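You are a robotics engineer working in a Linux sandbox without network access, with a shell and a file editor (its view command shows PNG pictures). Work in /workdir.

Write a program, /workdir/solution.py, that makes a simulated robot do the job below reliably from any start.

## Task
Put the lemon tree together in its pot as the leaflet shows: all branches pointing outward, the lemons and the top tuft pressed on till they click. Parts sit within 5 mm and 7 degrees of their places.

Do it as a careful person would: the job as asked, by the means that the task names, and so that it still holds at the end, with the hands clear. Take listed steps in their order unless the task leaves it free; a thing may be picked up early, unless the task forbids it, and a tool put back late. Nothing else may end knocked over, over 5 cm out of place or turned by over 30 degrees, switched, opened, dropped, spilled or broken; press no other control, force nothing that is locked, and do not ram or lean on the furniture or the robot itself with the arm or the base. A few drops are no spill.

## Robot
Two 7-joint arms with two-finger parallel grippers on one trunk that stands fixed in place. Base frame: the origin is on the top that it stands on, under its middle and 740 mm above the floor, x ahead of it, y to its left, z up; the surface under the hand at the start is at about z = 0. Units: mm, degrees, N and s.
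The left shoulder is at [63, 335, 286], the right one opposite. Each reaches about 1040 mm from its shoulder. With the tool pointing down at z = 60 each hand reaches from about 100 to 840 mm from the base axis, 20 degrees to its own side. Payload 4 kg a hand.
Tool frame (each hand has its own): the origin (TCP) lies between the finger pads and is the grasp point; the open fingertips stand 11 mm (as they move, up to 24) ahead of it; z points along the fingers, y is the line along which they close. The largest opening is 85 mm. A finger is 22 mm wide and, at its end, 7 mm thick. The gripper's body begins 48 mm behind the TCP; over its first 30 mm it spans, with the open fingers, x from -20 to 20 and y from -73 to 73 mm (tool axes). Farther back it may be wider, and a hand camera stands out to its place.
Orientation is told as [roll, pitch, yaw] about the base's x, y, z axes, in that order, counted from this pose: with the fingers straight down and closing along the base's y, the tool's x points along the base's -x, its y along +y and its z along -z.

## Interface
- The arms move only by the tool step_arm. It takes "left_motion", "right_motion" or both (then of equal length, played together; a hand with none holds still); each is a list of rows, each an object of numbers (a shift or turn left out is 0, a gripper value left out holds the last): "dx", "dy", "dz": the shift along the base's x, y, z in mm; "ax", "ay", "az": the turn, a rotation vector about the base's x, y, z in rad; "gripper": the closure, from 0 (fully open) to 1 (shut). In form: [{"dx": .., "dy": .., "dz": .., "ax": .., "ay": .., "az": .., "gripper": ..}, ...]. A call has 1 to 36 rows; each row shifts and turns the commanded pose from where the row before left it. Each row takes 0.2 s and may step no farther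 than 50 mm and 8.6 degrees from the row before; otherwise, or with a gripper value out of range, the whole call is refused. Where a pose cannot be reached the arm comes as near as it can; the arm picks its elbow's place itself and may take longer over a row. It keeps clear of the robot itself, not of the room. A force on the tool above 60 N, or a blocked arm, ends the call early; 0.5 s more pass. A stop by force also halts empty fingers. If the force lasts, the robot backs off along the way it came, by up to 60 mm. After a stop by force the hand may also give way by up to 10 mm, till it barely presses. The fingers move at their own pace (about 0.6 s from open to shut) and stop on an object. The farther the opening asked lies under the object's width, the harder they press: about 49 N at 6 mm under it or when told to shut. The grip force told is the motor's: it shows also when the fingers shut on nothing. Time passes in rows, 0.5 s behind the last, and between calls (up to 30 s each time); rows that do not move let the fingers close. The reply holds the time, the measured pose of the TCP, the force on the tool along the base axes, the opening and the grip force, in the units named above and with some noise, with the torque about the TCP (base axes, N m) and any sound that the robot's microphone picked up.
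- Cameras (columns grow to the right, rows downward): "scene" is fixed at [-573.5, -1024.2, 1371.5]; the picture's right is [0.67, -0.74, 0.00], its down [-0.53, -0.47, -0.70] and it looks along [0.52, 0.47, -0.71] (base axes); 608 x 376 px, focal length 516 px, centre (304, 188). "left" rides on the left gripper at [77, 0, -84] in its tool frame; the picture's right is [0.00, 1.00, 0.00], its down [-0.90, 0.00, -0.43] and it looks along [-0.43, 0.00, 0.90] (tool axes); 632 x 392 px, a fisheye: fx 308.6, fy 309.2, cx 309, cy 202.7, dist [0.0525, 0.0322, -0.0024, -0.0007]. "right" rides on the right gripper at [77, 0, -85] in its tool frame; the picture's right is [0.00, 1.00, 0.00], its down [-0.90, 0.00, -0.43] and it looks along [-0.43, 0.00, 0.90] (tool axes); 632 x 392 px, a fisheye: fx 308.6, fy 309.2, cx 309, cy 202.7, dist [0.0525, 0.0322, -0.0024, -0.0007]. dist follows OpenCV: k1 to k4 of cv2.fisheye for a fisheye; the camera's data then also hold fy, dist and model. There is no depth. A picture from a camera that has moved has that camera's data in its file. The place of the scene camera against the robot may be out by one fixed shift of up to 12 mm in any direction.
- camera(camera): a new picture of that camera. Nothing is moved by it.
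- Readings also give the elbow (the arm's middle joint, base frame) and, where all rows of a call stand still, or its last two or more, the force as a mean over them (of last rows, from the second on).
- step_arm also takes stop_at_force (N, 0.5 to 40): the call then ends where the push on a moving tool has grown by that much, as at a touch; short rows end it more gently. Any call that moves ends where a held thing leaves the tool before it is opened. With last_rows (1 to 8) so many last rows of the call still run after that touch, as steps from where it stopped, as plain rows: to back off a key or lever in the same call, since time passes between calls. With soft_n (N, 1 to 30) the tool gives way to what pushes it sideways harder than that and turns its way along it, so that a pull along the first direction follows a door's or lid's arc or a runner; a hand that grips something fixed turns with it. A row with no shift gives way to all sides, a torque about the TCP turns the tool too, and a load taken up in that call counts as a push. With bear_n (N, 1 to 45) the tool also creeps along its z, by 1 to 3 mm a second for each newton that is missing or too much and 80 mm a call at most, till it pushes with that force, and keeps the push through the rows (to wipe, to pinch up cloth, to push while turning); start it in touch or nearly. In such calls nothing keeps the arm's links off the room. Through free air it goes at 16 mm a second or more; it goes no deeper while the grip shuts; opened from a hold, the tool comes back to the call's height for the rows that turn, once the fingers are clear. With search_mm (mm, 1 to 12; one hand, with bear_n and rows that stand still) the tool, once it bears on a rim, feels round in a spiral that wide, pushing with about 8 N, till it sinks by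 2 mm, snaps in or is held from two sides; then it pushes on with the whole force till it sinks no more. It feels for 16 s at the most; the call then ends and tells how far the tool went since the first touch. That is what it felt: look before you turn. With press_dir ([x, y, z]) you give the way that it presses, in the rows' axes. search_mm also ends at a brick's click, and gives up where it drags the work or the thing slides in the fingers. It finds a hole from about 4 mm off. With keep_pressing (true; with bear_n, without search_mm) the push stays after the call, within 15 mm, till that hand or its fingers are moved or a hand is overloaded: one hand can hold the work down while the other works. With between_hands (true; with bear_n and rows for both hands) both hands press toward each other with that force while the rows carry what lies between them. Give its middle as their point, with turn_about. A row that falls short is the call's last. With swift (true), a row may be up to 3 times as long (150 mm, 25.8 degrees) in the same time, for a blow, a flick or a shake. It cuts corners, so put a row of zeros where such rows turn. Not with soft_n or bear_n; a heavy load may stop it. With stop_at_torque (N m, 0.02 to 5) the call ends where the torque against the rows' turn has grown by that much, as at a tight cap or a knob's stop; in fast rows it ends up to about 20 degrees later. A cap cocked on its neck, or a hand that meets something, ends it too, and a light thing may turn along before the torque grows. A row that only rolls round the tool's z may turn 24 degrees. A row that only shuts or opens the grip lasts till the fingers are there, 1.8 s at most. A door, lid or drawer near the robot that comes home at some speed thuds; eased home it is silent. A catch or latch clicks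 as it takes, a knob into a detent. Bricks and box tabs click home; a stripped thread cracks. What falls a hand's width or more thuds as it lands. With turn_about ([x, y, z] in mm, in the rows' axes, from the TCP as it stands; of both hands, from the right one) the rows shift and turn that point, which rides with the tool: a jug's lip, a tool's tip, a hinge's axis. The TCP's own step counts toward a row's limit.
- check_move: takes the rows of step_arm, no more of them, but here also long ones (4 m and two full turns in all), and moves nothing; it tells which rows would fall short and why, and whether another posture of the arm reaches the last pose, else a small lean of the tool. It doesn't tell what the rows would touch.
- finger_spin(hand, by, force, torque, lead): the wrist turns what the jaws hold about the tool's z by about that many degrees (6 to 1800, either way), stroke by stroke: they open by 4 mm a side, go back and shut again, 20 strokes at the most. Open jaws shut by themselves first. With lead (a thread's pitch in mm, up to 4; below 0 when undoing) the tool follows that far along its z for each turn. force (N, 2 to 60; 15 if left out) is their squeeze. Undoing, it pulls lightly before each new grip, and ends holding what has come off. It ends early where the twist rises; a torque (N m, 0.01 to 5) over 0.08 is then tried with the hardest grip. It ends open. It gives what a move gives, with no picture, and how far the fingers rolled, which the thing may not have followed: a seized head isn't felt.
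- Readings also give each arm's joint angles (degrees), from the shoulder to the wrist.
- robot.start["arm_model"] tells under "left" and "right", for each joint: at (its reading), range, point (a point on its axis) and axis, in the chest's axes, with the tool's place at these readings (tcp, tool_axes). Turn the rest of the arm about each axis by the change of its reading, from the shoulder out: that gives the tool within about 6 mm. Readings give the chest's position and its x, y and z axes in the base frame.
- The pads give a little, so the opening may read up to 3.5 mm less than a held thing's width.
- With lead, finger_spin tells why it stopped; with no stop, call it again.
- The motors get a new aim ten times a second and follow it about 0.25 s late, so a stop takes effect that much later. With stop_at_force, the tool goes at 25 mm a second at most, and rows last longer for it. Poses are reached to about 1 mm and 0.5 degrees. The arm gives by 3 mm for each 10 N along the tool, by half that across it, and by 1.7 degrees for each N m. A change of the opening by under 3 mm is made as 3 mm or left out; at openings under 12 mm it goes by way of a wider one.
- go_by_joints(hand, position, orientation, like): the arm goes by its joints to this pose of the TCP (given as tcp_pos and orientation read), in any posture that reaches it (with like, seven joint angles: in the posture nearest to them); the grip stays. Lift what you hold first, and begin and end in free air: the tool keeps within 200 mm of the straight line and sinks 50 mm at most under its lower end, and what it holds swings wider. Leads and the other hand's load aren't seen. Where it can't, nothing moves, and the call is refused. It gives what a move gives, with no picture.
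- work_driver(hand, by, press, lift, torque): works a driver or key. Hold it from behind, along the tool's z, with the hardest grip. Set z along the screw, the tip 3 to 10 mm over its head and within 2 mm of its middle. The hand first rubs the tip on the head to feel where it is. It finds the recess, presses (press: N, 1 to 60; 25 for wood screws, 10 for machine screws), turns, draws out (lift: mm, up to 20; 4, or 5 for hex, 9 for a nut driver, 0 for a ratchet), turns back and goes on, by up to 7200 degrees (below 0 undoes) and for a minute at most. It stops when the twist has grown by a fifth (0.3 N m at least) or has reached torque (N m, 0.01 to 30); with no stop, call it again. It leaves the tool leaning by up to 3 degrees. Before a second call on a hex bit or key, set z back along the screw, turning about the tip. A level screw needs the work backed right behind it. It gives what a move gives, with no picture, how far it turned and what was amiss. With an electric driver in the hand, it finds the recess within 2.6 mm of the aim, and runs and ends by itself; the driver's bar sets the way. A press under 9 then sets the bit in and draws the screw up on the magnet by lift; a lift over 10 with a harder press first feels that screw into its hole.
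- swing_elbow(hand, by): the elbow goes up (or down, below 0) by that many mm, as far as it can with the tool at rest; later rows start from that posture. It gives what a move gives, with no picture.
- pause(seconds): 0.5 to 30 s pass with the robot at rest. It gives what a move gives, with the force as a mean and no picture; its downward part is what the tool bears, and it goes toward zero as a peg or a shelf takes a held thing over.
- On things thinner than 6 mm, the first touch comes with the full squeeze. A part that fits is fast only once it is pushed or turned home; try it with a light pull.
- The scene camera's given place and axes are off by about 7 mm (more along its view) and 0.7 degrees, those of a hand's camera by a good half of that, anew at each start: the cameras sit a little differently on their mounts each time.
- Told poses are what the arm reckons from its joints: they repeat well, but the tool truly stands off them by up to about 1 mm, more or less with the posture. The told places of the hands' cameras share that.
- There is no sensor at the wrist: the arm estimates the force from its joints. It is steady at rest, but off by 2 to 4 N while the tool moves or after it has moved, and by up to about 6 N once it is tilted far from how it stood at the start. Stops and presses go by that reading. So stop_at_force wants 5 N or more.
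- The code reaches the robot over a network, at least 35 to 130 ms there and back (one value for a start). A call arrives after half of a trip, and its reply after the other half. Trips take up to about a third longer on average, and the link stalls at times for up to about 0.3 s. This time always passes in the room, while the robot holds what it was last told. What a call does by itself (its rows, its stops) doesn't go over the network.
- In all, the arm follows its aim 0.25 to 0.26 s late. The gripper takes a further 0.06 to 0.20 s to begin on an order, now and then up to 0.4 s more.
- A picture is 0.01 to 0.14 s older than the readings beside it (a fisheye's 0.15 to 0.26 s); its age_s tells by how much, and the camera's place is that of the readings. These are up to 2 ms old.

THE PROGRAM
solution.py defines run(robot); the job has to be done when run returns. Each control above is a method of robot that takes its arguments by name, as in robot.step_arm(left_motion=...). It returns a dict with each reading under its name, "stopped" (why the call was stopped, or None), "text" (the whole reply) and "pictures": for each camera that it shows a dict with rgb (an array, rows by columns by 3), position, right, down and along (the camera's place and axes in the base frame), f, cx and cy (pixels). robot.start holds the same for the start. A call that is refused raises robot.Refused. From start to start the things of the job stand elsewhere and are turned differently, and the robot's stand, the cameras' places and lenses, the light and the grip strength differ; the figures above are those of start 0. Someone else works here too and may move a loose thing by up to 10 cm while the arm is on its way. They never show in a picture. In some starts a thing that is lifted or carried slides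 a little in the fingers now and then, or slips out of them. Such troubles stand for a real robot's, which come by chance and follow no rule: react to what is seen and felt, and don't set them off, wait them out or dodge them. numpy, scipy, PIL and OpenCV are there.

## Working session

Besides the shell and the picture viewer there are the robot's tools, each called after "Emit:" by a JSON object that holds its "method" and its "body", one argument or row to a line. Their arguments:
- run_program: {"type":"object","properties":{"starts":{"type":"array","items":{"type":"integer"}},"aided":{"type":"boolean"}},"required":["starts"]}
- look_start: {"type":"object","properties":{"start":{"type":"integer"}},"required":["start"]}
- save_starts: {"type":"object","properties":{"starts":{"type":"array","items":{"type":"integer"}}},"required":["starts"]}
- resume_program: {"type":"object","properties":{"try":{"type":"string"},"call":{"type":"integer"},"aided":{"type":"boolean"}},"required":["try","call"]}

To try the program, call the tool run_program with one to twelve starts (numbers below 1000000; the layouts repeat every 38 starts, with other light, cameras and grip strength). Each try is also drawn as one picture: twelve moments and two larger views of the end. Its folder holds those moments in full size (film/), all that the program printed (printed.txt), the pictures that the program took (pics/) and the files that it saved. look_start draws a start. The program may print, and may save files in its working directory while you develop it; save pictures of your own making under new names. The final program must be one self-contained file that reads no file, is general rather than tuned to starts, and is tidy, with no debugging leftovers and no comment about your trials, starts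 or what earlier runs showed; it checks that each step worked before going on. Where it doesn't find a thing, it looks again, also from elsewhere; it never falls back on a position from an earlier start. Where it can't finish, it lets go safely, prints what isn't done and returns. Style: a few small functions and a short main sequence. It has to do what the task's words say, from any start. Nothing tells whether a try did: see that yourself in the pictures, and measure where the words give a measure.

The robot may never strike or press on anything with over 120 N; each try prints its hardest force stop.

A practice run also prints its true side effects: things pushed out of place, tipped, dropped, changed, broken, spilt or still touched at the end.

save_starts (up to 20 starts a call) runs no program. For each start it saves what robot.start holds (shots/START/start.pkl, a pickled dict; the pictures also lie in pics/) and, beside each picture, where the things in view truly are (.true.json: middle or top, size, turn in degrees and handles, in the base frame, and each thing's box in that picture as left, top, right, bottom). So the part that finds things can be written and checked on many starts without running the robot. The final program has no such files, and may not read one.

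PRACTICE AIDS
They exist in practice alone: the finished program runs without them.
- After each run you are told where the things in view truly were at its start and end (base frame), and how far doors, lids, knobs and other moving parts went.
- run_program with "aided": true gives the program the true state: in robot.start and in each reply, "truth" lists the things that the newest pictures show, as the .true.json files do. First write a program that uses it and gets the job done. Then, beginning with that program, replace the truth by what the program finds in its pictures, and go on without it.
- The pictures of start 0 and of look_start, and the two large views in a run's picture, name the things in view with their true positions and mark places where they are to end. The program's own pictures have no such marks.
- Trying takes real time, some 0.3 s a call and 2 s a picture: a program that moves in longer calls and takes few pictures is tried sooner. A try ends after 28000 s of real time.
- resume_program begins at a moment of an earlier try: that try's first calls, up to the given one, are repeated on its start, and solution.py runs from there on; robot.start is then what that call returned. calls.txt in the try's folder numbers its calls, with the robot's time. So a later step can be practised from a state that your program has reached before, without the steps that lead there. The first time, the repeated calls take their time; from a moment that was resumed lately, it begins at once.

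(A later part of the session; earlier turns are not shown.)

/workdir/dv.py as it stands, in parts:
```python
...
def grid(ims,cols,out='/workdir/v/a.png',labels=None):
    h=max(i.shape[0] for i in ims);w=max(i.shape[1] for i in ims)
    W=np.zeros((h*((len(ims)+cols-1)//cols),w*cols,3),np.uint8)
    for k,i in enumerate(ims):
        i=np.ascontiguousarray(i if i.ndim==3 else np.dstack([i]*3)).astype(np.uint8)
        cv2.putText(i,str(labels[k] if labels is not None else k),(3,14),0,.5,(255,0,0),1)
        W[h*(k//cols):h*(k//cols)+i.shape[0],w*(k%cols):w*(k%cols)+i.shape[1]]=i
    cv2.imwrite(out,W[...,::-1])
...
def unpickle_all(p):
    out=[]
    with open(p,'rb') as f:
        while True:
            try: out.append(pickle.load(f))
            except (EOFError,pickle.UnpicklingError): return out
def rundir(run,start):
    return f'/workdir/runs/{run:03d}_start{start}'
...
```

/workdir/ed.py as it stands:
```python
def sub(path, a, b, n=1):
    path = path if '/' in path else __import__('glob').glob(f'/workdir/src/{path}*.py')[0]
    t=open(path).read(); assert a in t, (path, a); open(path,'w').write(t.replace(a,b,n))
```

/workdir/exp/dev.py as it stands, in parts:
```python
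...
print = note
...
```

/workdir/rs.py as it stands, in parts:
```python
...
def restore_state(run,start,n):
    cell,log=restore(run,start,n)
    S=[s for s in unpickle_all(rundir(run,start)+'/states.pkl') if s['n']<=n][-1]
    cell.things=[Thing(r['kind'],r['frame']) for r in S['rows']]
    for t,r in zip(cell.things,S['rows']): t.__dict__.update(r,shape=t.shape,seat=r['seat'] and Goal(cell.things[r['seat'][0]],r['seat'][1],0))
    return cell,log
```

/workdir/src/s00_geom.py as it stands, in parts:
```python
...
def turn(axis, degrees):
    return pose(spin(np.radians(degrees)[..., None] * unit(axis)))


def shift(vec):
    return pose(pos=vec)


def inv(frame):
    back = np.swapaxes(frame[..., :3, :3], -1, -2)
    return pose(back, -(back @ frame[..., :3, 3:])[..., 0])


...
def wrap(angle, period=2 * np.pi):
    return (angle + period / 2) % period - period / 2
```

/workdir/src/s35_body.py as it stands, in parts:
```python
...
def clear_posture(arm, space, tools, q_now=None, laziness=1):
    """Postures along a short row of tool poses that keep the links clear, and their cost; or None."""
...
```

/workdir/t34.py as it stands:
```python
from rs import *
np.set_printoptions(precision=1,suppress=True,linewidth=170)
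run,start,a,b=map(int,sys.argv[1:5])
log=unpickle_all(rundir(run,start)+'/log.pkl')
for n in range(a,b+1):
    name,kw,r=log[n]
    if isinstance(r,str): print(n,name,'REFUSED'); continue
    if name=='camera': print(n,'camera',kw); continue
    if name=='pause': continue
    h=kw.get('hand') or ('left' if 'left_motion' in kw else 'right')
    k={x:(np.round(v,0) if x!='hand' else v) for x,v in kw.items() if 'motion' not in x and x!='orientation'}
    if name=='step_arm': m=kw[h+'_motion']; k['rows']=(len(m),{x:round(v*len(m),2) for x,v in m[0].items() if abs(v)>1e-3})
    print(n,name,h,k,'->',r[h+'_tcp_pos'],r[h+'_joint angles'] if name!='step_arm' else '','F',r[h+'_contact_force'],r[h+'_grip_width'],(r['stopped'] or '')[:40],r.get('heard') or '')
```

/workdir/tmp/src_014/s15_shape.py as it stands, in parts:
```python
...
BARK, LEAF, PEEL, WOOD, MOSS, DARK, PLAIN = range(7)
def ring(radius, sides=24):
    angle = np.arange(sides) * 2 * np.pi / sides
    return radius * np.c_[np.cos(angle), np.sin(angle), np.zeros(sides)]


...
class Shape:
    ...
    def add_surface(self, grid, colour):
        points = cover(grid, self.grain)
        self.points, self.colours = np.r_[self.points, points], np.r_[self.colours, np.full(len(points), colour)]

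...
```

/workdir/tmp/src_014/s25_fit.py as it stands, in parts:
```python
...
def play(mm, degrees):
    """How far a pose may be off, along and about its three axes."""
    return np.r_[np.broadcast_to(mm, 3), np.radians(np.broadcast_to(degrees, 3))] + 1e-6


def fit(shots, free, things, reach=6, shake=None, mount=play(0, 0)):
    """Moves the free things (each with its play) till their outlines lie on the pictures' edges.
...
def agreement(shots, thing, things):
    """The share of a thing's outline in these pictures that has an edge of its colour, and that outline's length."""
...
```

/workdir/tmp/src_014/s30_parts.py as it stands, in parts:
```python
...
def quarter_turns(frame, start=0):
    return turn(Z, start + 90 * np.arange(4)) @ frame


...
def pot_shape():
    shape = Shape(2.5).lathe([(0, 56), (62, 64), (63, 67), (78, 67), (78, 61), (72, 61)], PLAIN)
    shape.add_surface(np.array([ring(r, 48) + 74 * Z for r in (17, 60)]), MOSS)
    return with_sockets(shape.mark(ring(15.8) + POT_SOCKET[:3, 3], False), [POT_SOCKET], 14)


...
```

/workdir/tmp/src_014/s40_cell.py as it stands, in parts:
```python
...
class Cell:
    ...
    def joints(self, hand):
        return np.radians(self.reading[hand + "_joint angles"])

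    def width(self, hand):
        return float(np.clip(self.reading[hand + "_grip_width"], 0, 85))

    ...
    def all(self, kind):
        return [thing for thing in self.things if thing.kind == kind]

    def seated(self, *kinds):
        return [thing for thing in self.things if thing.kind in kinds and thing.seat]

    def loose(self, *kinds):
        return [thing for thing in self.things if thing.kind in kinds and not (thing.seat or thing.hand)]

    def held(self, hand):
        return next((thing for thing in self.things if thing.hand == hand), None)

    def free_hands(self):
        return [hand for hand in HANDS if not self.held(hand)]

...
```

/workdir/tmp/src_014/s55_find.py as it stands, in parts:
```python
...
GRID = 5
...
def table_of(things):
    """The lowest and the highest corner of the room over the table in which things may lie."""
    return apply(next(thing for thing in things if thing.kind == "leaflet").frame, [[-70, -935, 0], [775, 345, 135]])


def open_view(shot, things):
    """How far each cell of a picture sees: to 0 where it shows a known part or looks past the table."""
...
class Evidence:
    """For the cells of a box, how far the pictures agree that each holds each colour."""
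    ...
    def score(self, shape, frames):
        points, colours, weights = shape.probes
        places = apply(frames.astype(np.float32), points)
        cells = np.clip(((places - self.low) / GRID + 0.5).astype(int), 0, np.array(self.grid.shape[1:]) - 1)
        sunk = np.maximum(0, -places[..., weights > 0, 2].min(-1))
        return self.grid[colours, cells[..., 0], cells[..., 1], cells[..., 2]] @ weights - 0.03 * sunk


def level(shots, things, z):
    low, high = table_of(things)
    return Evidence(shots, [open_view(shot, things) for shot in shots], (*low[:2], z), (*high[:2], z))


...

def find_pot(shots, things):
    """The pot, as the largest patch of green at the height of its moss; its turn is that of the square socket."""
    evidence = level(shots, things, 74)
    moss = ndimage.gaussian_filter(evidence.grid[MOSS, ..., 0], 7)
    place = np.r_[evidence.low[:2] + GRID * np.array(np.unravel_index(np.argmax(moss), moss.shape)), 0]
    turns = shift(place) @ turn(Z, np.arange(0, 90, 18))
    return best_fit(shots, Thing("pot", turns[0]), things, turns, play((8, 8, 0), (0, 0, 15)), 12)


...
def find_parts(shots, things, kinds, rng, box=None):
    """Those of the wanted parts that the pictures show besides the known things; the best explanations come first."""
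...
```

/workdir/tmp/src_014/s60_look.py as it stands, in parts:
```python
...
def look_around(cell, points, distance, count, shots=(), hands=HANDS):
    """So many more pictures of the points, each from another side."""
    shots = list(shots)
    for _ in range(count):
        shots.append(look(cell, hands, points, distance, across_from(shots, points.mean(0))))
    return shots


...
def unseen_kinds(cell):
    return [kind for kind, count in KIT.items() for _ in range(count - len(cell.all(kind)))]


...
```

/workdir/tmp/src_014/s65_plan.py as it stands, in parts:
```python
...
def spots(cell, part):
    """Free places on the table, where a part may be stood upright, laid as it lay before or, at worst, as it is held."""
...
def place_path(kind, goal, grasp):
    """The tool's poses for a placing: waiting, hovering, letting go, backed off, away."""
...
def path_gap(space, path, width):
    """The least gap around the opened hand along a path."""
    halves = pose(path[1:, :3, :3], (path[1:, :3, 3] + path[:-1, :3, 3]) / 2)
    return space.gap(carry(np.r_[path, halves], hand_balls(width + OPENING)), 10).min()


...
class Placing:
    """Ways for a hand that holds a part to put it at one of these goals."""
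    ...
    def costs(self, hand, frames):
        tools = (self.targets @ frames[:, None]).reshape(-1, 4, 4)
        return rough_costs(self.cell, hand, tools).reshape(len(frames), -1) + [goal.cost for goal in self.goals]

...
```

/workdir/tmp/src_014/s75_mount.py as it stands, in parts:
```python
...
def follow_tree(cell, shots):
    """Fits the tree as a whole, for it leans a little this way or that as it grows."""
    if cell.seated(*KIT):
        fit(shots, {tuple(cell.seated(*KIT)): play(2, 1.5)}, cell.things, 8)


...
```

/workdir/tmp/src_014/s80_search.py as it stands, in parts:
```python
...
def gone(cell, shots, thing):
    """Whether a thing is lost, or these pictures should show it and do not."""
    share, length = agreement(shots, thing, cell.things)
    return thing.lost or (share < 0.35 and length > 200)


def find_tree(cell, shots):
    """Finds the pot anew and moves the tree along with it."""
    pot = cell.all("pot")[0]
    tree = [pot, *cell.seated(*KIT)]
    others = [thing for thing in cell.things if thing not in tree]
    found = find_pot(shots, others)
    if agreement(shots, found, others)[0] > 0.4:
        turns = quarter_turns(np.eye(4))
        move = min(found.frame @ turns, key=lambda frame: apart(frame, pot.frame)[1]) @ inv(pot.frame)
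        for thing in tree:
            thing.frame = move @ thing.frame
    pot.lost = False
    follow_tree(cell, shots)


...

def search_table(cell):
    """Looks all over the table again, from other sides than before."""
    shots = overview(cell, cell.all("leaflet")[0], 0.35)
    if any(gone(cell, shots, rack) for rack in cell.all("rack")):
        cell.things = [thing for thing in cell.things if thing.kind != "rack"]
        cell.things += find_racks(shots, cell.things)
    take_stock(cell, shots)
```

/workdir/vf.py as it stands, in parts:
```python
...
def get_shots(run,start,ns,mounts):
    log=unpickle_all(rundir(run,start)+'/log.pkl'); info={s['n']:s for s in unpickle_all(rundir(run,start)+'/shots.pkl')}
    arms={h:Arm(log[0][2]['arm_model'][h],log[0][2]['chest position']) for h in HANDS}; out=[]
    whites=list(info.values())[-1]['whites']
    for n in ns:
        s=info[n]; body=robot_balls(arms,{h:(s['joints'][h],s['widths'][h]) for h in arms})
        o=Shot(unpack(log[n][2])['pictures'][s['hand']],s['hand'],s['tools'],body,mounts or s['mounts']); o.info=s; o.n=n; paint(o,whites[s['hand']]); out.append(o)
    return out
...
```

```bash
cd /workdir && grep -n -B6 -A8 "slipped" runs/013_start56/notes.txt | cut -c1-200; cat t59.py; cat rs.py; cat nt.sh; cat ed.py; df -h /workdir | tail -1
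```

```text
216-[761 t=1232 r=1713 c=253]  inspected sprig [592. 199.  33.] truth d=[ 2.9  1.1 -0.6] tilt 20/20
217-[767 t=1248 r=1724 c=255]   fit118 measure sprig 0.5mm 0.0d ag=0.98/0.98/0.96
218-[770 t=1252 r=1727 c=255]  held right cost 0.2 w 9.5->7.6 tool tilt 36 skew 0 grip 39.8
219-[773 t=1256 r=1733 c=255]   fit119 in hand 0.5mm 0.9d ag=0.94 0.94
220-[773 t=1256 r=1733 c=255] -- mount right cost 0.0 tool tilt 16
221-[774 t=1259 r=1739 c=256]   stopped go_by_joints stopped (right hand): the held thing left the tool; the commanded pose is now the measured one
222:[774 t=1259 r=1739 c=256] Trying again, as the sprig slipped out.
223-[774 t=1259 r=1739 c=256] -- search near sprig [573. 170. 192.]
224-[789 t=1287 r=1759 c=258]  unseen []
225-[789 t=1287 r=1759 c=258] == fetch sprig
226-[796 t=1310 r=1806 c=271]   fit120 measure sprig 0.7mm 0.3d ag=0.98/0.90
227-[796 t=1310 r=1806 c=271]  inspected sprig [ 474. -142.   32.] truth d=[-1.3  0.6 -0.2] tilt 20/20
228-[802 t=1326 r=1826 c=276]   fit121 measure sprig 0.6mm 0.2d ag=0.97/0.90/0.94
229-[805 t=1330 r=1829 c=276]  held right cost 1.1 w 9.5->7.6 tool tilt 44 skew 0 grip 39.3
230-[808 t=1334 r=1833 c=276]   fit122 in hand 2.2mm 1.2d ag=0.98 0.98
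from rs import *
import s65_plan as P
np.set_printoptions(precision=1,suppress=True,linewidth=170)
ims=[]
for start,n,kind in ((38,589,'lemon'),(79,645,'lemon'),(45,1083,'sprig'),(40,881,'tuft')):
    cell,log=restore_state(14,start,n); part=cell.loose(kind)[0]; pot=cell.all('pot')[0]
    print(start,kind,part.middle(),'axis',part.frame[:3,2],'pot',pot.frame[:3,3],'corner',cell.corner)
    frames,widths,costs,_=grasps(kind); space=cell.space('left',[part],alone=True); tools=part.frame@frames
    ok=tools[:,2,2]<.1
    for op in (16,8):
        g=np.full(len(tools),-99.)
        for w in np.unique(widths): r=ok&(widths==w); g[r]=space.gap(carry(tools[r],hand_balls(w+op)),10)
        u=np.flatnonzero(g>.3); print(' opening',op,'best gap',g.max().round(1),'usable',len(u))
        for h in HANDS if len(u) else ():
            rc=rough_costs(cell,h,tools[u]); v=u[np.isfinite(rc)]
            res=[0,0,0,0]
            for i in v[:200]:
                T=tools[i]
                for j,path in enumerate((pick_path(T),np.stack([T@shift(-80*Z),T@shift(-30*Z),T,shift(10*Z)@T@shift(-70*Z)]))):
                    if path_gap(space,path,widths[i]+op-16)>.3:
                        res[2*j]+=1; res[2*j+1]+=bool(clear_posture(cell.arms[h],space,path))
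            print('  ',h,'reach',len(v),'up: gap/posture',res[:2],'back:',res[2:])
    im=np.full((400,400,3),255,np.uint8); c=pot.frame[:2,3]
    for t in cell.things:
        p=apply(t.frame,t.shape.points); q=((c-p[:,:2])[:,::-1]*.8+200).astype(int); k=((q>=0)&(q<400)).all(1)
        im[q[k,1],q[k,0]]=(0,0,255) if t is part else (0,150,0) if t.seat else (120,120,120)
    p=apply(part.frame,part.shape.points); q=((c-p[:,:2])[:,::-1]*.8+200).astype(int).clip(0,399); im[q[:,1],q[:,0]]=(0,0,255)
    ims.append(im)
grid(ims,4)
"""offline restore of a Cell at the end (or at call n) of a run"""
from vf import *
import s65_plan as P, sim, time
from s65_plan import *
def restore(run,start,n=None):
    log=unpickle_all(rundir(run,start)+'/log.pkl'); n=n or len(log)-1
    info=[s for s in unpickle_all(rundir(run,start)+'/shots.pkl') if s['n']<=n][-1]
    fake=sim.Fake(start%38 if start%38<20 else 0,P); fake.start=unpack(log[0][2]); cell=Cell(fake)
    cell.reading=fake.r=[l[2] for l in log[:n+1] if isinstance(l[2],dict) and 'left_tcp_pos' in l[2]][-1]
    cell.things=mk(info['things']); cell.mounts=info['mounts']; cell.whites=info['whites']; cell.corner=apply(cell.all('leaflet')[0].frame,WALLS)[:2]
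    return cell,log
def draw(cell,extra=(),out='/workdir/v/a.png',at=(350,0,150),span=550):
    ims=[]
    B=np.concatenate([POLE]+[column_balls(a) for a in cell.arms.values()]+[cell.body(h) for h in HANDS])
    for u,v in (((0,-1,0),(-1,0,0)),((0,-1,0),(0,0,-1)),((1,0,0),(0,0,-1))):
        im=np.full((560,560,3),255,np.uint8); s=280/span; f=lambda p:(np.stack([(p-at)@u,(p-at)@v],-1)*s+280).astype(int)
        for t in cell.things:
            if not t.hand:
                p=f(apply(t.frame,t.shape.points)); p=p[((p>=0)&(p<560)).all(1)]; im[p[:,1],p[:,0]]=(0,130,0)
        for balls,c in [(B,(0,0,255))]+[(e,(255,0,0)) for e in extra]:
            for b,p in zip(balls,f(balls[:,:3])): cv2.circle(im,tuple(map(int,p)),max(1,int(b[3]*s)),c,1)
        ims.append(im)
    grid(ims,3,out)
def restore_state(run,start,n):
    cell,log=restore(run,start,n)
    S=[s for s in unpickle_all(rundir(run,start)+'/states.pkl') if s['n']<=n][-1]
    cell.things=[Thing(r['kind'],r['frame']) for r in S['rows']]
    for t,r in zip(cell.things,S['rows']): t.__dict__.update(r,shape=t.shape,seat=r['seat'] and Goal(cell.things[r['seat'][0]],r['seat'][1],0))
    return cell,log
#!/bin/bash
# nt.sh RUN START : notes without routine lines
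grep -vE '^\S+ \S+ \S+ \S+ +fit' runs/$(printf %03d $1)_start$2/notes.txt | grep -vE "inspected|aimed|lowered|== fetch|sits True|REFUSED|pressed True|-- mount|-- pass|== check|unseen \[\]| held " | uniq -c -f4 | cut -c1-${3:-170}
def sub(path, a, b, n=1):
    path = path if '/' in path else __import__('glob').glob(f'/workdir/src/{path}*.py')[0]
    t=open(path).read(); assert a in t, (path, a); open(path,'w').write(t.replace(a,b,n))
/dev/vda        252G  8.5G   73G  11% /
```

```bash
cd /workdir && ./nt.sh 014 90 | cut -c1-170 | head -70
```

```text
grep: runs/012_start90/notes.txt: No such file or directory
```

```bash
cd /workdir && ./nt.sh 14 90 | head -50; echo; ./nt.sh 14 54 | head -40; cat vf.py | head -60; cat t55.py
```

```text
      1 [184 t=306 r=468 c=74] !! POT (-30, 28, 15) [462. -54.   1.]
      1 [212 t=365 r=528 c=84] Trying again, as the pot is not where it was.
      1 [212 t=365 r=528 c=84] -- search near pot [432. -26.  48.]
      1 [239 t=434 r=622 c=105] Trying again, as the pot is not where it was.
      1 [239 t=434 r=622 c=105] -- search near pot [432. -26.  48.]
      1 [276 t=523 r=752 c=131]   SEARCH ['the right tool went since the first touch: [-0.5, -1.4, -2.3]']
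      1 [287 t=540 r=777 c=133] Trying again, as the branch did not go in.
      1 [315 t=602 r=858 c=143]   SEARCH ['the right tool went since the first touch: [11.1, -2.2, -41.6]']
      1 [325 t=615 r=882 c=146] Trying again, as the branch did not go in.
      1 [335 t=648 r=930 c=153] Trying again, as the branch has slid in the fingers.
      1 [354 t=680 r=978 c=162] -- put down left
      1 [361 t=704 r=1003 c=163] -- search table
      1 [438 t=843 r=1150 c=187] Trying again, as the pot is not where it was.
      1 [438 t=843 r=1150 c=187] -- search near pot [462. -54.  48.]
      1 [850 t=1516 r=2021 c=326] Trying again, as the pot is not where it was.
      1 [850 t=1516 r=2021 c=326] -- search near pot [434. -48.  48.]
      1 [875 t=1557 r=2081 c=336] Trying again, as the pot is not where it was.
      1 [875 t=1557 r=2081 c=336] -- search near pot [434. -48.  48.]
      1 [902 t=1608 r=2149 c=349] Trying again, as the pot is not where it was.
      1 [902 t=1608 r=2149 c=349] -- search near pot [434. -48.  48.]
      1 [930 t=1664 r=2221 c=367] Trying again, as the pot is not where it was.
      1 [930 t=1664 r=2221 c=367] -- search near pot [434. -48.  48.]
      1 [955 t=1716 r=2300 c=386] Trying again, as the pot is not where it was.
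      1 [955 t=1716 r=2300 c=386] -- search near pot [434. -48.  48.]
      1 [984 t=1782 r=2375 c=399] Trying again, as the pot is not where it was.
      1 [984 t=1782 r=2375 c=399] -- search near pot [434. -48.  48.]
      1 [1001 t=1820 r=2424 c=413] -- put down right
      1 [1001 t=1820 r=2424 c=413] Trying again, as no place to put the lemon down.
      1 [1001 t=1820 r=2424 c=414] -- put down right
      1 [1001 t=1820 r=2424 c=414] Trying again, as no place to put the lemon down.
      1 [1001 t=1820 r=2424 c=414] -- put down right
      1 [1001 t=1820 r=2424 c=414] Trying again, as no place to put the lemon down.
      1 [1001 t=1820 r=2424 c=414] Stopping, as a lemon could not be put on.
      3 [1001 t=1820 r=2424 c=414] -- put down right
      1 [1003 t=1830 r=2433 c=414] Not done: 1 lemon not on, 1 thin trunk not on, 1 tuft not on, 4 sprig not on.

      1 [363 t=639 r=880 c=157] !! DROP lemon [414. -48. 265.]
      1 [368 t=645 r=883 c=157] Trying again, as the lemon slipped out.
      1 [368 t=645 r=883 c=157] -- search near lemon [414. -50. 259.]
      1 [407 t=719 r=978 c=174] Trying again, as the pot is not where it was.
      1 [407 t=719 r=978 c=174] -- search near pot [329. -36.  47.]
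      1 [455 t=819 r=1147 c=202]   SEARCH ['the left tool went since the first touch: [-3.4, 1.9, -2.3]']
      1 [465 t=831 r=1168 c=204] Trying again, as the lemon did not go in.
      1 [490 t=883 r=1252 c=208]   SEARCH ['the left tool went since the first touch: [3.4, 0.4, -1.3]']
      1 [500 t=896 r=1276 c=210] Trying again, as the lemon did not go in.
      1 [535 t=963 r=1406 c=227]   SEARCH ['the left tool went since the first touch: [0.5, 3.3, -3.9]']
      1 [545 t=977 r=1430 c=229] Trying again, as the lemon did not go in.
      1 [571 t=1029 r=1505 c=235]   SEARCH ['the left tool went since the first touch: [0.3, -0.7, -1.1]']
      1 [581 t=1041 r=1523 c=237] Trying again, as the lemon did not go in.
      1 [605 t=1087 r=1588 c=240]   SEARCH ['the left tool went since the first touch: [2.7, -0.4, -2.0]']
      1 [615 t=1099 r=1611 c=242] Trying again, as the lemon did not go in.
      1 [615 t=1099 r=1611 c=242] -- put down left
      1 [623 t=1116 r=1628 c=245] -- search table
      1 [762 t=1366 r=1921 c=288] Trying again, as the pot is not where it was.
      1 [762 t=1366 r=1921 c=288] -- search near pot [329. -36.  47.]
      1 [787 t=1425 r=2005 c=305] Trying again, as the pot is not where it was.
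      1 [787 t=1425 r=2005 c=305] -- search near pot [329. -36.  47.]
      1 [873 t=1574 r=2176 c=329] Trying again, as the pot is not where it was.
      1 [873 t=1574 r=2176 c=329] -- search near pot [329. -36.  47.]
      1 [885 t=1602 r=2223 c=346] Trying again, as no place to look from.
      1 [885 t=1602 r=2223 c=346] -- search near pot [329. -36.  47.]
      1 [885 t=1602 r=2230 c=351] Trying again, as no place to look from.
      1 [885 t=1602 r=2230 c=351] -- search near pot [329. -36.  47.]
      1 [885 t=1602 r=2242 c=357] Trying again, as no place to look from.
      1 [885 t=1602 r=2242 c=357] -- search near pot [329. -36.  47.]
      1 [885 t=1602 r=2253 c=363] Trying again, as no place to look from.
      1 [885 t=1602 r=2253 c=363] -- search near pot [329. -36.  47.]
      1 [885 t=1602 r=2262 c=368] Trying again, as no place to look from.
      1 [885 t=1602 r=2262 c=368] -- search near pot [329. -36.  47.]
      1 [913 t=1683 r=2341 c=379] Trying again, as the pot is not where it was.
      1 [913 t=1683 r=2341 c=379] -- search near pot [329. -36.  47.]
      1 [944 t=1740 r=2398 c=388] Trying again, as the pot is not where it was.
      1 [944 t=1740 r=2398 c=388] -- search near pot [329. -36.  47.]
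      1 [971 t=1787 r=2449 c=398] Trying again, as the pot is not where it was.
      1 [971 t=1787 r=2449 c=398] -- search near pot [329. -36.  47.]
      1 [995 t=1831 r=2497 c=408] Trying again, as the pot is not where it was.
"""vf.py RUN START FIT.. : crops around the fitted things in a logged fit's shots"""
from dv import *
from s55_find import *
def mk(rows):
    out=[]
    for k,f,h,s in rows:
        t=Thing(k,f); t.hand=h; t.seat=s or None; out.append(t)
    return out
def get_shots(run,start,ns,mounts):
    log=unpickle_all(rundir(run,start)+'/log.pkl'); info={s['n']:s for s in unpickle_all(rundir(run,start)+'/shots.pkl')}
    arms={h:Arm(log[0][2]['arm_model'][h],log[0][2]['chest position']) for h in HANDS}; out=[]
    whites=list(info.values())[-1]['whites']
    for n in ns:
        s=info[n]; body=robot_balls(arms,{h:(s['joints'][h],s['widths'][h]) for h in arms})
        o=Shot(unpack(log[n][2])['pictures'][s['hand']],s['hand'],s['tools'],body,mounts or s['mounts']); o.info=s; o.n=n; paint(o,whites[s['hand']]); out.append(o)
    return out
def get_fit(run,start,k):
    F=unpickle_all(rundir(run,start)+'/fits.pkl')[k]
    S=get_shots(run,start,F['shots'],dict(F['mounts']))
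    for s,k in zip(S,F.get('shakes',[])): s.shake=k
    return S,mk(F['before']),mk(F['after']),mk(F['others'])
def view(shot,free,things,at=None,mm=60,size=420,draw=True):
    at=apply(free[0].placed(shot.tools),free[0].shape.points.mean(0)) if at is None else at
    c,d=shot.project(np.array(at,float)); r=mm*shot.focal[0]/d; sc=size/2/r
    im=crop(np.clip(255*(np.asarray(shot.rgb,np.float32)/255)**.7,0,255).astype(np.uint8),c,(r,r),sc); im=cv2.resize(im,(size,size))
    depth=depth_map(shot,{*free,*things})
    for t in free if draw else []:
        if not len(t.shape.edges): continue
        P,N,L,C=outline(shot,t.shape,t.shown(shot.tools),shot.camera,depth)
        for u,k in zip((shot.project(P)[0]-c+r)*sc,C):
            cv2.circle(im,tuple(np.round(u*16).astype(int)),14,[(0,255,255),(255,0,255),(0,0,255),(0,0,255),0,(255,255,0)][k],-1,cv2.LINE_AA,4)
    return im
if __name__=='__main__':
    run,start=map(int,sys.argv[1:3]); ims=[]; labs=[]
    mm=float(next((a[3:] for a in sys.argv if a.startswith('mm=')),65))
    for k in [int(a) for a in sys.argv[3:] if '=' not in a]:
        S,b,a,o=get_fit(run,start,k)
        for s in S[-4:]: ims.append(view(s,a,o,mm=mm)); labs.append(f'fit{k} n{s.n} {s.hand}')
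    grid(ims,min(len(ims),4 if len(ims)!=6 else 3),labels=labs)
"""t55.py RUN START NAME [A B]: true track of things with this name"""
from dv import *
import sys
run,start=map(int,sys.argv[1:3]); name=sys.argv[3]; a,b=(map(int,sys.argv[4:6]) if len(sys.argv)>4 else (0,9999))
log=unpickle_all(rundir(run,start)+'/log.pkl'); known=[]
for n,(nm,kw,r) in enumerate(log):
    if isinstance(r,str): continue
    if 'left_tcp_pos' in r: last=r
    for t in r.get('truth') or []:
        if name in t['name']:
            key=np.r_[t['centre'],t['yaw']]
            if not any(abs(key-k).max()<1.6 for k in known):
                known.append(key)
                if a<=n<=b: print(n,nm,t['name'],t['centre'],'yaw',t['yaw'],'tilt',t.get('tilt'),'| L',np.round(last['left_tcp_pos']),'R',np.round(last['right_tcp_pos']))
```

```bash
cd /workdir && export OMP_NUM_THREADS=1 OPENBLAS_NUM_THREADS=1; python3 t55.py 14 90 "pot" | cut -c1-200; python3 t55.py 14 54 "pot" | cut -c1-200; for s in 90 54 81 49 38 40; do echo $s; grep -n "search near pot" runs/014_start$s/notes.txt -A3 | grep -E "search near|unseen" | cut -c1-60 | head -8; done
```

```text
0 start painted pot [462.0, -53.0, 40.0] yaw -158.0 tilt 0 | L [453.  81. 290.] R [ 448. -308.  318.]
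293 go_by_joints painted pot [462.0, -55.0, 40.0] yaw -157.0 tilt 0 | L [398. -77. 178.] R [506. -68. 238.]
356 go_by_joints painted pot [434.0, -47.0, 40.0] yaw -120.0 tilt 0 | L [208. -81. 102.] R [ 280. -419.  440.]
0 start painted pot [329.0, -35.0, 40.0] yaw -99.0 tilt 0 | L [429. 165. 324.] R [ 456. -295.  336.]
369 go_by_joints painted pot [333.0, -44.0, 44.0] yaw -88.0 tilt 5 | L [479.  27. 193.] R [ 280. -419.  440.]
370 step_arm painted pot [336.0, -42.0, 40.0] yaw -86.0 tilt 0 | L [478.  27. 192.] R [ 280. -419.  440.]
90
50:[212 t=365 r=528 c=84] -- search near pot [432. -26.  48.
52-[228 t=402 r=587 c=101]  unseen []
58:[239 t=434 r=622 c=105] -- search near pot [432. -26.  48
60-[254 t=471 r=685 c=126]  unseen []
105:[438 t=843 r=1150 c=187] -- search near pot [462. -54.  
107-[454 t=870 r=1196 c=198]  unseen []
227:[850 t=1516 r=2021 c=326] -- search near pot [434. -48. 
229-[865 t=1541 r=2059 c=334]  unseen []
54
111:[407 t=719 r=978 c=174] -- search near pot [329. -36.  4
113-[422 t=749 r=1036 c=192]  unseen []
204:[762 t=1366 r=1921 c=288] -- search near pot [329. -36. 
206-[776 t=1399 r=1976 c=301]  unseen []
212:[787 t=1425 r=2005 c=305] -- search near pot [329. -36. 
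214-[806 t=1464 r=2058 c=316]  unseen []
238:[873 t=1574 r=2176 c=329] -- search near pot [329. -36. 
240:[885 t=1602 r=2223 c=346] -- search near pot [329. -36. 
81
49
18:[114 t=207 r=325 c=49] -- search near pot [ 555. -271.   
19-[130 t=231 r=368 c=57]  unseen []
38
16:[106 t=196 r=304 c=47] -- search near pot [ 457. -103.   
17-[122 t=223 r=357 c=58]  unseen []
40
26:[156 t=282 r=426 c=64] -- search near pot [519.  93.  47.
27-[168 t=312 r=502 c=86]  unseen []
```

```bash
cd /workdir && export OMP_NUM_THREADS=1 OPENBLAS_NUM_THREADS=1; cat > t60.py <<'E'
from rs import *
np.set_printoptions(precision=1,suppress=True,linewidth=170)
cell,log=restore_state(14,90,1001); hand='right'; part=cell.held(hand); print(part.frame,cell.width(hand))
G=spots(cell,part); pl=Placing(cell,part,G,.3); grasp=inv(part.frame); rough=pl.costs(hand,grasp[None])[0]
print(len(G),np.isfinite(rough).sum())
for i in np.argsort(rough)[:30]:
    path=place_path(part.kind,G[i],grasp); print(i,rough[i].round(1),G[i].frame[:3,3],path_gap(pl.space,path,cell.width(hand)).round(1),bool(clear_posture(cell.arms[hand],pl.space,path,cell.joints(hand))))
E
python3 t60.py
```

```text
[[ 0.9  0.5  0.   1.6]
 [ 0.5 -0.9  0.  -0.4]
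 [ 0.  -0.  -1.  34.5]
 [ 0.   0.   0.   1. ]] 43.8
144 46
2 7.9 [280. 360.   0.] 10.0 False
3 7.9 [280. 360.   0.] 10.0 False
1 8.1 [280. 360.   0.] 10.0 False
4 8.3 [280. 360.   0.] 10.0 False
0 8.7 [280. 360.   0.] 10.0 False
5 9.0 [280. 360.   0.] 10.0 False
72 13.1 [296.4 359.8   3.9] -34.1 False
114 13.1 [296.3 360.2   3.8] -28.1 False
96 13.1 [316.4 359.8   3.9] -14.1 False
138 13.1 [316.3 360.2   3.8] -9.3 False
73 13.2 [294.3 368.1   3.9] -18.8 False
115 13.2 [294.  368.3   3.8] -4.0 False
97 13.2 [314.3 368.1   3.9] -0.4 False
139 13.2 [314.  368.3   3.8] 10.0 False
74 13.6 [288.4 374.2   3.9] 10.0 True
116 13.6 [288.  374.2   3.8] 10.0 True
93 13.7 [ 179.8 -176.4    3.9] 10.0 True
75 13.8 [280.2 376.4   3.9] 10.0 True
117 13.8 [279.8 376.3   3.8] 10.0 True
98 13.8 [308.4 374.2   3.9] 10.0 True
140 13.8 [308.  374.2   3.8] 10.0 True
99 13.8 [300.2 376.4   3.9] 10.0 True
141 13.8 [299.8 376.3   3.8] 10.0 True
76 13.9 [271.9 374.3   3.9] 10.0 True
118 13.9 [271.7 374.    3.8] 10.0 True
92 14.0 [ 171.6 -174.2    3.9] 10.0 True
100 14.0 [291.9 374.3   3.9] 10.0 True
142 14.0 [291.7 374.    3.8] 10.0 True
123 14.1 [ 180.2 -176.3    3.8] 10.0 True
91 14.2 [ 165.7 -168.1    3.9] 10.0 True
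```

```bash
cd /workdir && export OMP_NUM_THREADS=1 OPENBLAS_NUM_THREADS=1; cp -r src tmp/src_014b; cat > p.py <<'E'
from ed import sub
# --- pot probes
sub('s30','''    shape.add_surface(np.array([ring(r, 48) + 74 * Z for r in (17, 60)]), MOSS)
''','''    shape.add_surface(np.array([ring(r, 48) + 74 * Z for r in (17, 60)]), MOSS)
    shape.cores[MOSS], shape.halo = [ring(52) + 74 * Z], [ring(76) + 74 * Z]
''')
sub('s55','''def find_pot(shots, things):
    """The pot, as the largest patch of green at the height of its moss; its turn is that of the square socket."""
    evidence = level(shots, things, 74)
    moss = ndimage.gaussian_filter(evidence.grid[MOSS, ..., 0], 7)
    place = np.r_[evidence.low[:2] + GRID * np.array(np.unravel_index(np.argmax(moss), moss.shape)), 0]
    turns = shift(place) @ turn(Z, np.arange(0, 90, 18))
''','''def find_moss(shots, things):
    """The place on the table under the largest patch of green at the height of the pot's moss."""
    evidence = level(shots, things, 74)
    moss = ndimage.gaussian_filter(evidence.grid[MOSS, ..., 0], 7)
    return np.r_[evidence.low[:2] + GRID * np.array(np.unravel_index(np.argmax(moss), moss.shape)), 0]


def find_pot(shots, things):
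    """The empty pot; its turn is that of the square socket."""
    turns = shift(find_moss(shots, things)) @ turn(Z, np.arange(0, 90, 18))
''')
t=open('src/s80_search.py').read()
a=t.index('def find_tree'); b=t.index('def search_table')
t=t[:a]+'''def tree_at(cell, frames):
    """The frames of the pot and of all that sits in it, for these poses of the pot."""
    tree = {cell.all("pot")[0]: frames}
    for part in (part for kind in KIT for part in cell.seated(kind)):
        tree[part] = tree[part.seat.owner] @ part.seat.frame
    return tree


def find_tree(cell, shots):
    """Finds the pot anew, with all that sits in it."""
    pot, tried = cell.all("pot")[0], []
    tree = tuple(tree_at(cell, pot.frame))
    others = [thing for thing in cell.things if thing not in tree]
    place = find_moss(shots, others)
    evidence = Evidence(shots, [open_view(shot, others) for shot in shots], place - (180, 180, -50), place + (180, 180, 330))
    places = place + np.stack(np.meshgrid(*2 * [np.arange(-30, 31, 3)], 0), -1).reshape(-1, 1, 3)
    for angle in range(0, 90, 9):
        frames = (shift(places) @ quarter_turns(turn(Z, angle))).reshape(-1, 4, 4)
        scores = sum(evidence.score(thing.shape, poses) for thing, poses in tree_at(cell, frames).items())
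        for thing, thing.frame in tree_at(cell, frames[np.argmax(scores)]).items():
            pass
        fit(shots, {tree: play((5, 5, 0), (0, 0, 8))}, cell.things, 8)
        tried.append((sum(np.prod(agreement(shots, thing, cell.things)) for thing in tree), pot.frame))
    for thing, thing.frame in tree_at(cell, max(tried, key=lambda entry: entry[0])[1]).items():
        pass
    pot.lost = False
    follow_tree(cell, shots)


def take_stock(cell, shots, box=None):
    """Brings what is known of the pot and the loose parts in line with these pictures."""
    if any(gone(cell, shots, thing) for thing in cell.all("pot") + cell.seated("thick trunk", "branch")):
        find_tree(cell, shots)
    for part in [part for part in cell.loose(*KIT) if gone(cell, shots, part)]:
        cell.things.remove(part)
    if unseen_kinds(cell):
        cell.things += find_parts(shots, cell.things, unseen_kinds(cell), cell.rng, box)


def search_near(cell, thing):
    """Looks all round the place where a thing was lost."""
    low, high = table_of(cell.things)
    middle = np.clip(thing.middle(), low + 80, high - 80) * (1, 1, 0)
    if thing.kind in KIT:
        cell.things.remove(thing)
    shots = look_around(cell, middle + ring(100, 6) + 30 * Z, 290, 4, hands=cell.free_hands())
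    by_tree = np.linalg.norm(middle - cell.all("pot")[0].frame[:3, 3]) < 200
    take_stock(cell, shots, (middle - (170, 170, 0), middle + (170, 170, 300 if by_tree else 135)))
    if unseen_kinds(cell):
        search_table(cell)


'''+t[b:]
open('src/s80_search.py','w').write(t)
E
PYTHONPATH=. python3 p.py; cat > t61.py <<'E'
from rs import *
import s80_search as S
from s80_search import *
np.set_printoptions(precision=1,suppress=True,linewidth=170)
ims=[]
for start,a,b in ((90,212,228),(90,239,254),(90,438,454),(90,850,865),(54,407,422),(54,762,776),(54,913,930),(49,114,130),(38,106,122),(40,156,168)):
    cell,log=restore_state(14,start,b-1); info=[s for s in unpickle_all(rundir(14,start)+'/shots.pkl') if a<s['n']<=b]
    # things as at the last shot, seats from the saved state
    for t,r in zip(cell.things,info[-1]['things']):
        if t.kind==r[0]: t.frame=r[1]; t.hand=r[2]
    shots=get_shots(14,start,[s['n'] for s in info],cell.mounts)
    tr=[t for s in info for t in s['truth'] if t['name']=='painted pot'][-1]
    t0=time.time(); pot=cell.all('pot')[0]; old=pot.frame; find_tree(cell,shots)
    yaw=np.degrees(np.arctan2(pot.frame[1,0],pot.frame[0,0]))
    print(start,b,len(shots),len(cell.seated(*KIT)),'was',old[:2,3],'now',pot.frame[:2,3],'true',tr['centre'][:2],'yaw err',wrap(yaw-tr['yaw'],90).round(1),[round(agreement(shots,t,cell.things)[0],2) for t in [pot]+cell.seated(*KIT)],round(time.time()-t0,1))
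E
python3 t61.py
```

```text
90 228 4 2 was [432.2 -26. ] now [461.  -56.6] true [462.0, -53.0] yaw err -0.8 [np.float64(0.66), np.float64(0.82), np.float64(0.91)] 4.5
90 254 4 2 was [432.2 -26. ] now [460.8 -55.5] true [462.0, -53.0] yaw err -0.1 [np.float64(0.76), np.float64(0.79), np.float64(0.94)] 4.4
90 454 4 2 was [462.4 -54. ] now [432.8 -49.6] true [434.0, -47.0] yaw err -0.7 [np.float64(0.75), np.float64(0.85), np.float64(0.91)] 4.5
90 865 4 8 was [433.9 -47.6] now [434.  -44.9] true [434.0, -47.0] yaw err 0.1 [np.float64(0.66), np.float64(0.4), np.float64(0.77), np.float64(0.78), np.float64(0.39), np.float64(0.79), np.float64(0.52), np.float64(0.83), np.float64(0.77)] 10.8
54 422 4 5 was [329.1 -35.6] now [333.6 -42.4] true [336.0, -42.0] yaw err 0.1 [np.float64(0.62), np.float64(0.91), np.float64(0.73), np.float64(0.81), np.float64(0.64), np.float64(0.01)] 7.9
54 776 4 6 was [329.1 -35.6] now [335.  -40.9] true [335.0, -41.0] yaw err -0.0 [np.float64(0.73), np.float64(0.77), np.float64(0.93), np.float64(0.63), np.float64(0.03), np.float64(0.74), np.float64(0.7)] 9.3
54 930 3 7 was [329.1 -35.6] now [333.4 -41.5] true [335.0, -41.0] yaw err -0.3 [np.float64(0.43), np.float64(0.73), np.float64(0.8), np.float64(0.85), np.float64(0.75), np.float64(0.03), np.float64(0.66), np.float64(0.84)] 8.3
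49 130 4 0 was [ 555.2 -271.4] now [ 570.6 -285.3] true [571.0, -285.0] yaw err 5.0 [np.float64(1.0)] 2.3
38 122 4 0 was [ 457.3 -102.7] now [ 400.6 -151.7] true [400.0, -152.0] yaw err -1.9 [np.float64(1.0)] 2.3
40 168 4 0 was [519.5  92.6] now [590.3  76.3] true [591.0, 77.0] yaw err 7.1 [np.float64(1.0)] 2.3
```

```bash
cd /workdir && export OMP_NUM_THREADS=1 OPENBLAS_NUM_THREADS=1; python3 t55.py 14 54 "long branch" 360 430| cut -c1-200; python3 t34.py 14 54 360 372 | cut -c1-250; ls runs/014_start54/ runs/014_start54/film
```

```text
364 step_arm long branch [256.0, -24.0, 161.0] yaw 171.0 tilt 1 | L [414. -48. 265.] R [ 280. -419.  440.]
364 step_arm long branch [343.0, 39.0, 160.0] yaw 81.0 tilt 2 | L [414. -48. 265.] R [ 280. -419.  440.]
364 step_arm long branch [406.0, -47.0, 158.0] yaw -9.0 tilt 3 | L [414. -48. 265.] R [ 280. -419.  440.]
364 step_arm long branch [320.0, -110.0, 160.0] yaw -99.0 tilt 2 | L [414. -48. 265.] R [ 280. -419.  440.]
369 go_by_joints long branch [258.0, -63.0, 166.0] yaw -175.0 tilt 6 | L [479.  27. 193.] R [ 280. -419.  440.]
369 go_by_joints long branch [330.0, 17.0, 175.0] yaw 93.0 tilt 7 | L [479.  27. 193.] R [ 280. -419.  440.]
369 go_by_joints long branch [408.0, -63.0, 168.0] yaw -5.0 tilt 7 | L [479.  27. 193.] R [ 280. -419.  440.]
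369 go_by_joints long branch [335.0, -132.0, 156.0] yaw -89.0 tilt 8 | L [479.  27. 193.] R [ 280. -419.  440.]
370 step_arm long branch [262.0, -47.0, 161.0] yaw -176.0 tilt 1 | L [478.  27. 192.] R [ 280. -419.  440.]
370 step_arm long branch [331.0, 34.0, 159.0] yaw 94.0 tilt 2 | L [478.  27. 192.] R [ 280. -419.  440.]
370 step_arm long branch [413.0, -36.0, 158.0] yaw 4.0 tilt 3 | L [478.  27. 192.] R [ 280. -419.  440.]
370 step_arm long branch [343.0, -117.0, 160.0] yaw -86.0 tilt 2 | L [478.  27. 192.] R [ 280. -419.  440.]
397 step_arm long branch [260.0, -48.0, 159.0] yaw -176.0 tilt 2 | L [427. -35. 266.] R [ 281. -418.  440.]
397 step_arm long branch [413.0, -36.0, 213.0] yaw 4.0 tilt 3 | L [427. -35. 266.] R [ 281. -418.  440.]
397 step_arm long branch [341.0, -117.0, 159.0] yaw -86.0 tilt 2 | L [427. -35. 266.] R [ 281. -418.  440.]
400 go_by_joints long branch [408.0, -65.0, 214.0] yaw 56.0 tilt 6 | L [414. -50. 267.] R [ 281. -418.  440.]
425 go_by_joints long branch [382.0, -89.0, 296.0] yaw 27.0 tilt 17 | L [389. -69. 346.] R [ 286. -418.  441.]
426 go_by_joints long branch [236.0, -39.0, 216.0] yaw -51.0 tilt 5 | L [248. -49. 268.] R [ 286. -418.  441.]
361 camera {'camera': 'left'}
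362 go_by_joints left {'hand': 'left', 'position': array([513., 102., 245.]), 'like': array([ 31.,  29.,   2.,  80.,   4.,  70., -48.])} -> [513.2, 101.5, 245.2] [30.7, 28.9, 1.9, 79.6, 4.1, 70.5, -48.4] F [0.0, 0.8, -2.2] 43.5  
363 go_by_joints left {'hand': 'left', 'position': array([414., -48., 264.]), 'like': array([ 33.,  33., -25.,  72.,  13.,  78., -18.])} -> [414.0, -48.4, 264.9] [33.3, 32.9, -23.8, 72.2, 12.6, 77.9, -17.1] F [0.1, 2.0, 0.2] 43.5  
364 step_arm left {'rows': (1, {'gripper': 0.32})} -> [414.1, -48.2, 264.7]  F [0.0, 2.0, 0.5] 57.6  
366 step_arm left {'rows': (1, {'gripper': 1.0})} -> [414.0, -48.2, 264.6]  F [0.0, 2.0, 0.5] 0.0  
367 step_arm left {'rows': (1, {})} -> [414.0, -48.2, 264.6]  F [0.0, 2.1, 0.5] 0.0  
368 step_arm left {'rows': (1, {'dy': -0.2, 'dz': 0.3})} -> [414.0, -48.2, 264.6]  F [0.0, 2.1, 0.5] 0.0  
369 go_by_joints left {'hand': 'left', 'position': array([478.,  27., 192.]), 'like': array([  7.,  39., -23.,  82., -13.,  65., -41.])} -> [478.9, 27.2, 192.9] [8.4, 38.8, -21.0, 81.8, -14.7, 65.4, -40.3] F [-1.5, 1.8, -2.5] 0.0  snap
370 step_arm left {'rows': (1, {})} -> [478.0, 27.0, 192.5]  F [-1.8, 1.1, -1.7] 85.1  
372 camera {'camera': 'left'}
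runs/014_start54/:
calls.txt
film
film.png
fits.pkl
log.pkl
notes.txt
pics
printed.txt
shots.pkl
solution.py
states.pkl

runs/014_start54/film:
00_0s.png
01_48s.png
02_92s.png
03_181s.png
04_293s.png
05_457s.png
06_630s.png
07_865s.png
08_1087s.png
09_1345s.png
10_1573s.png
11_1898s.png
```

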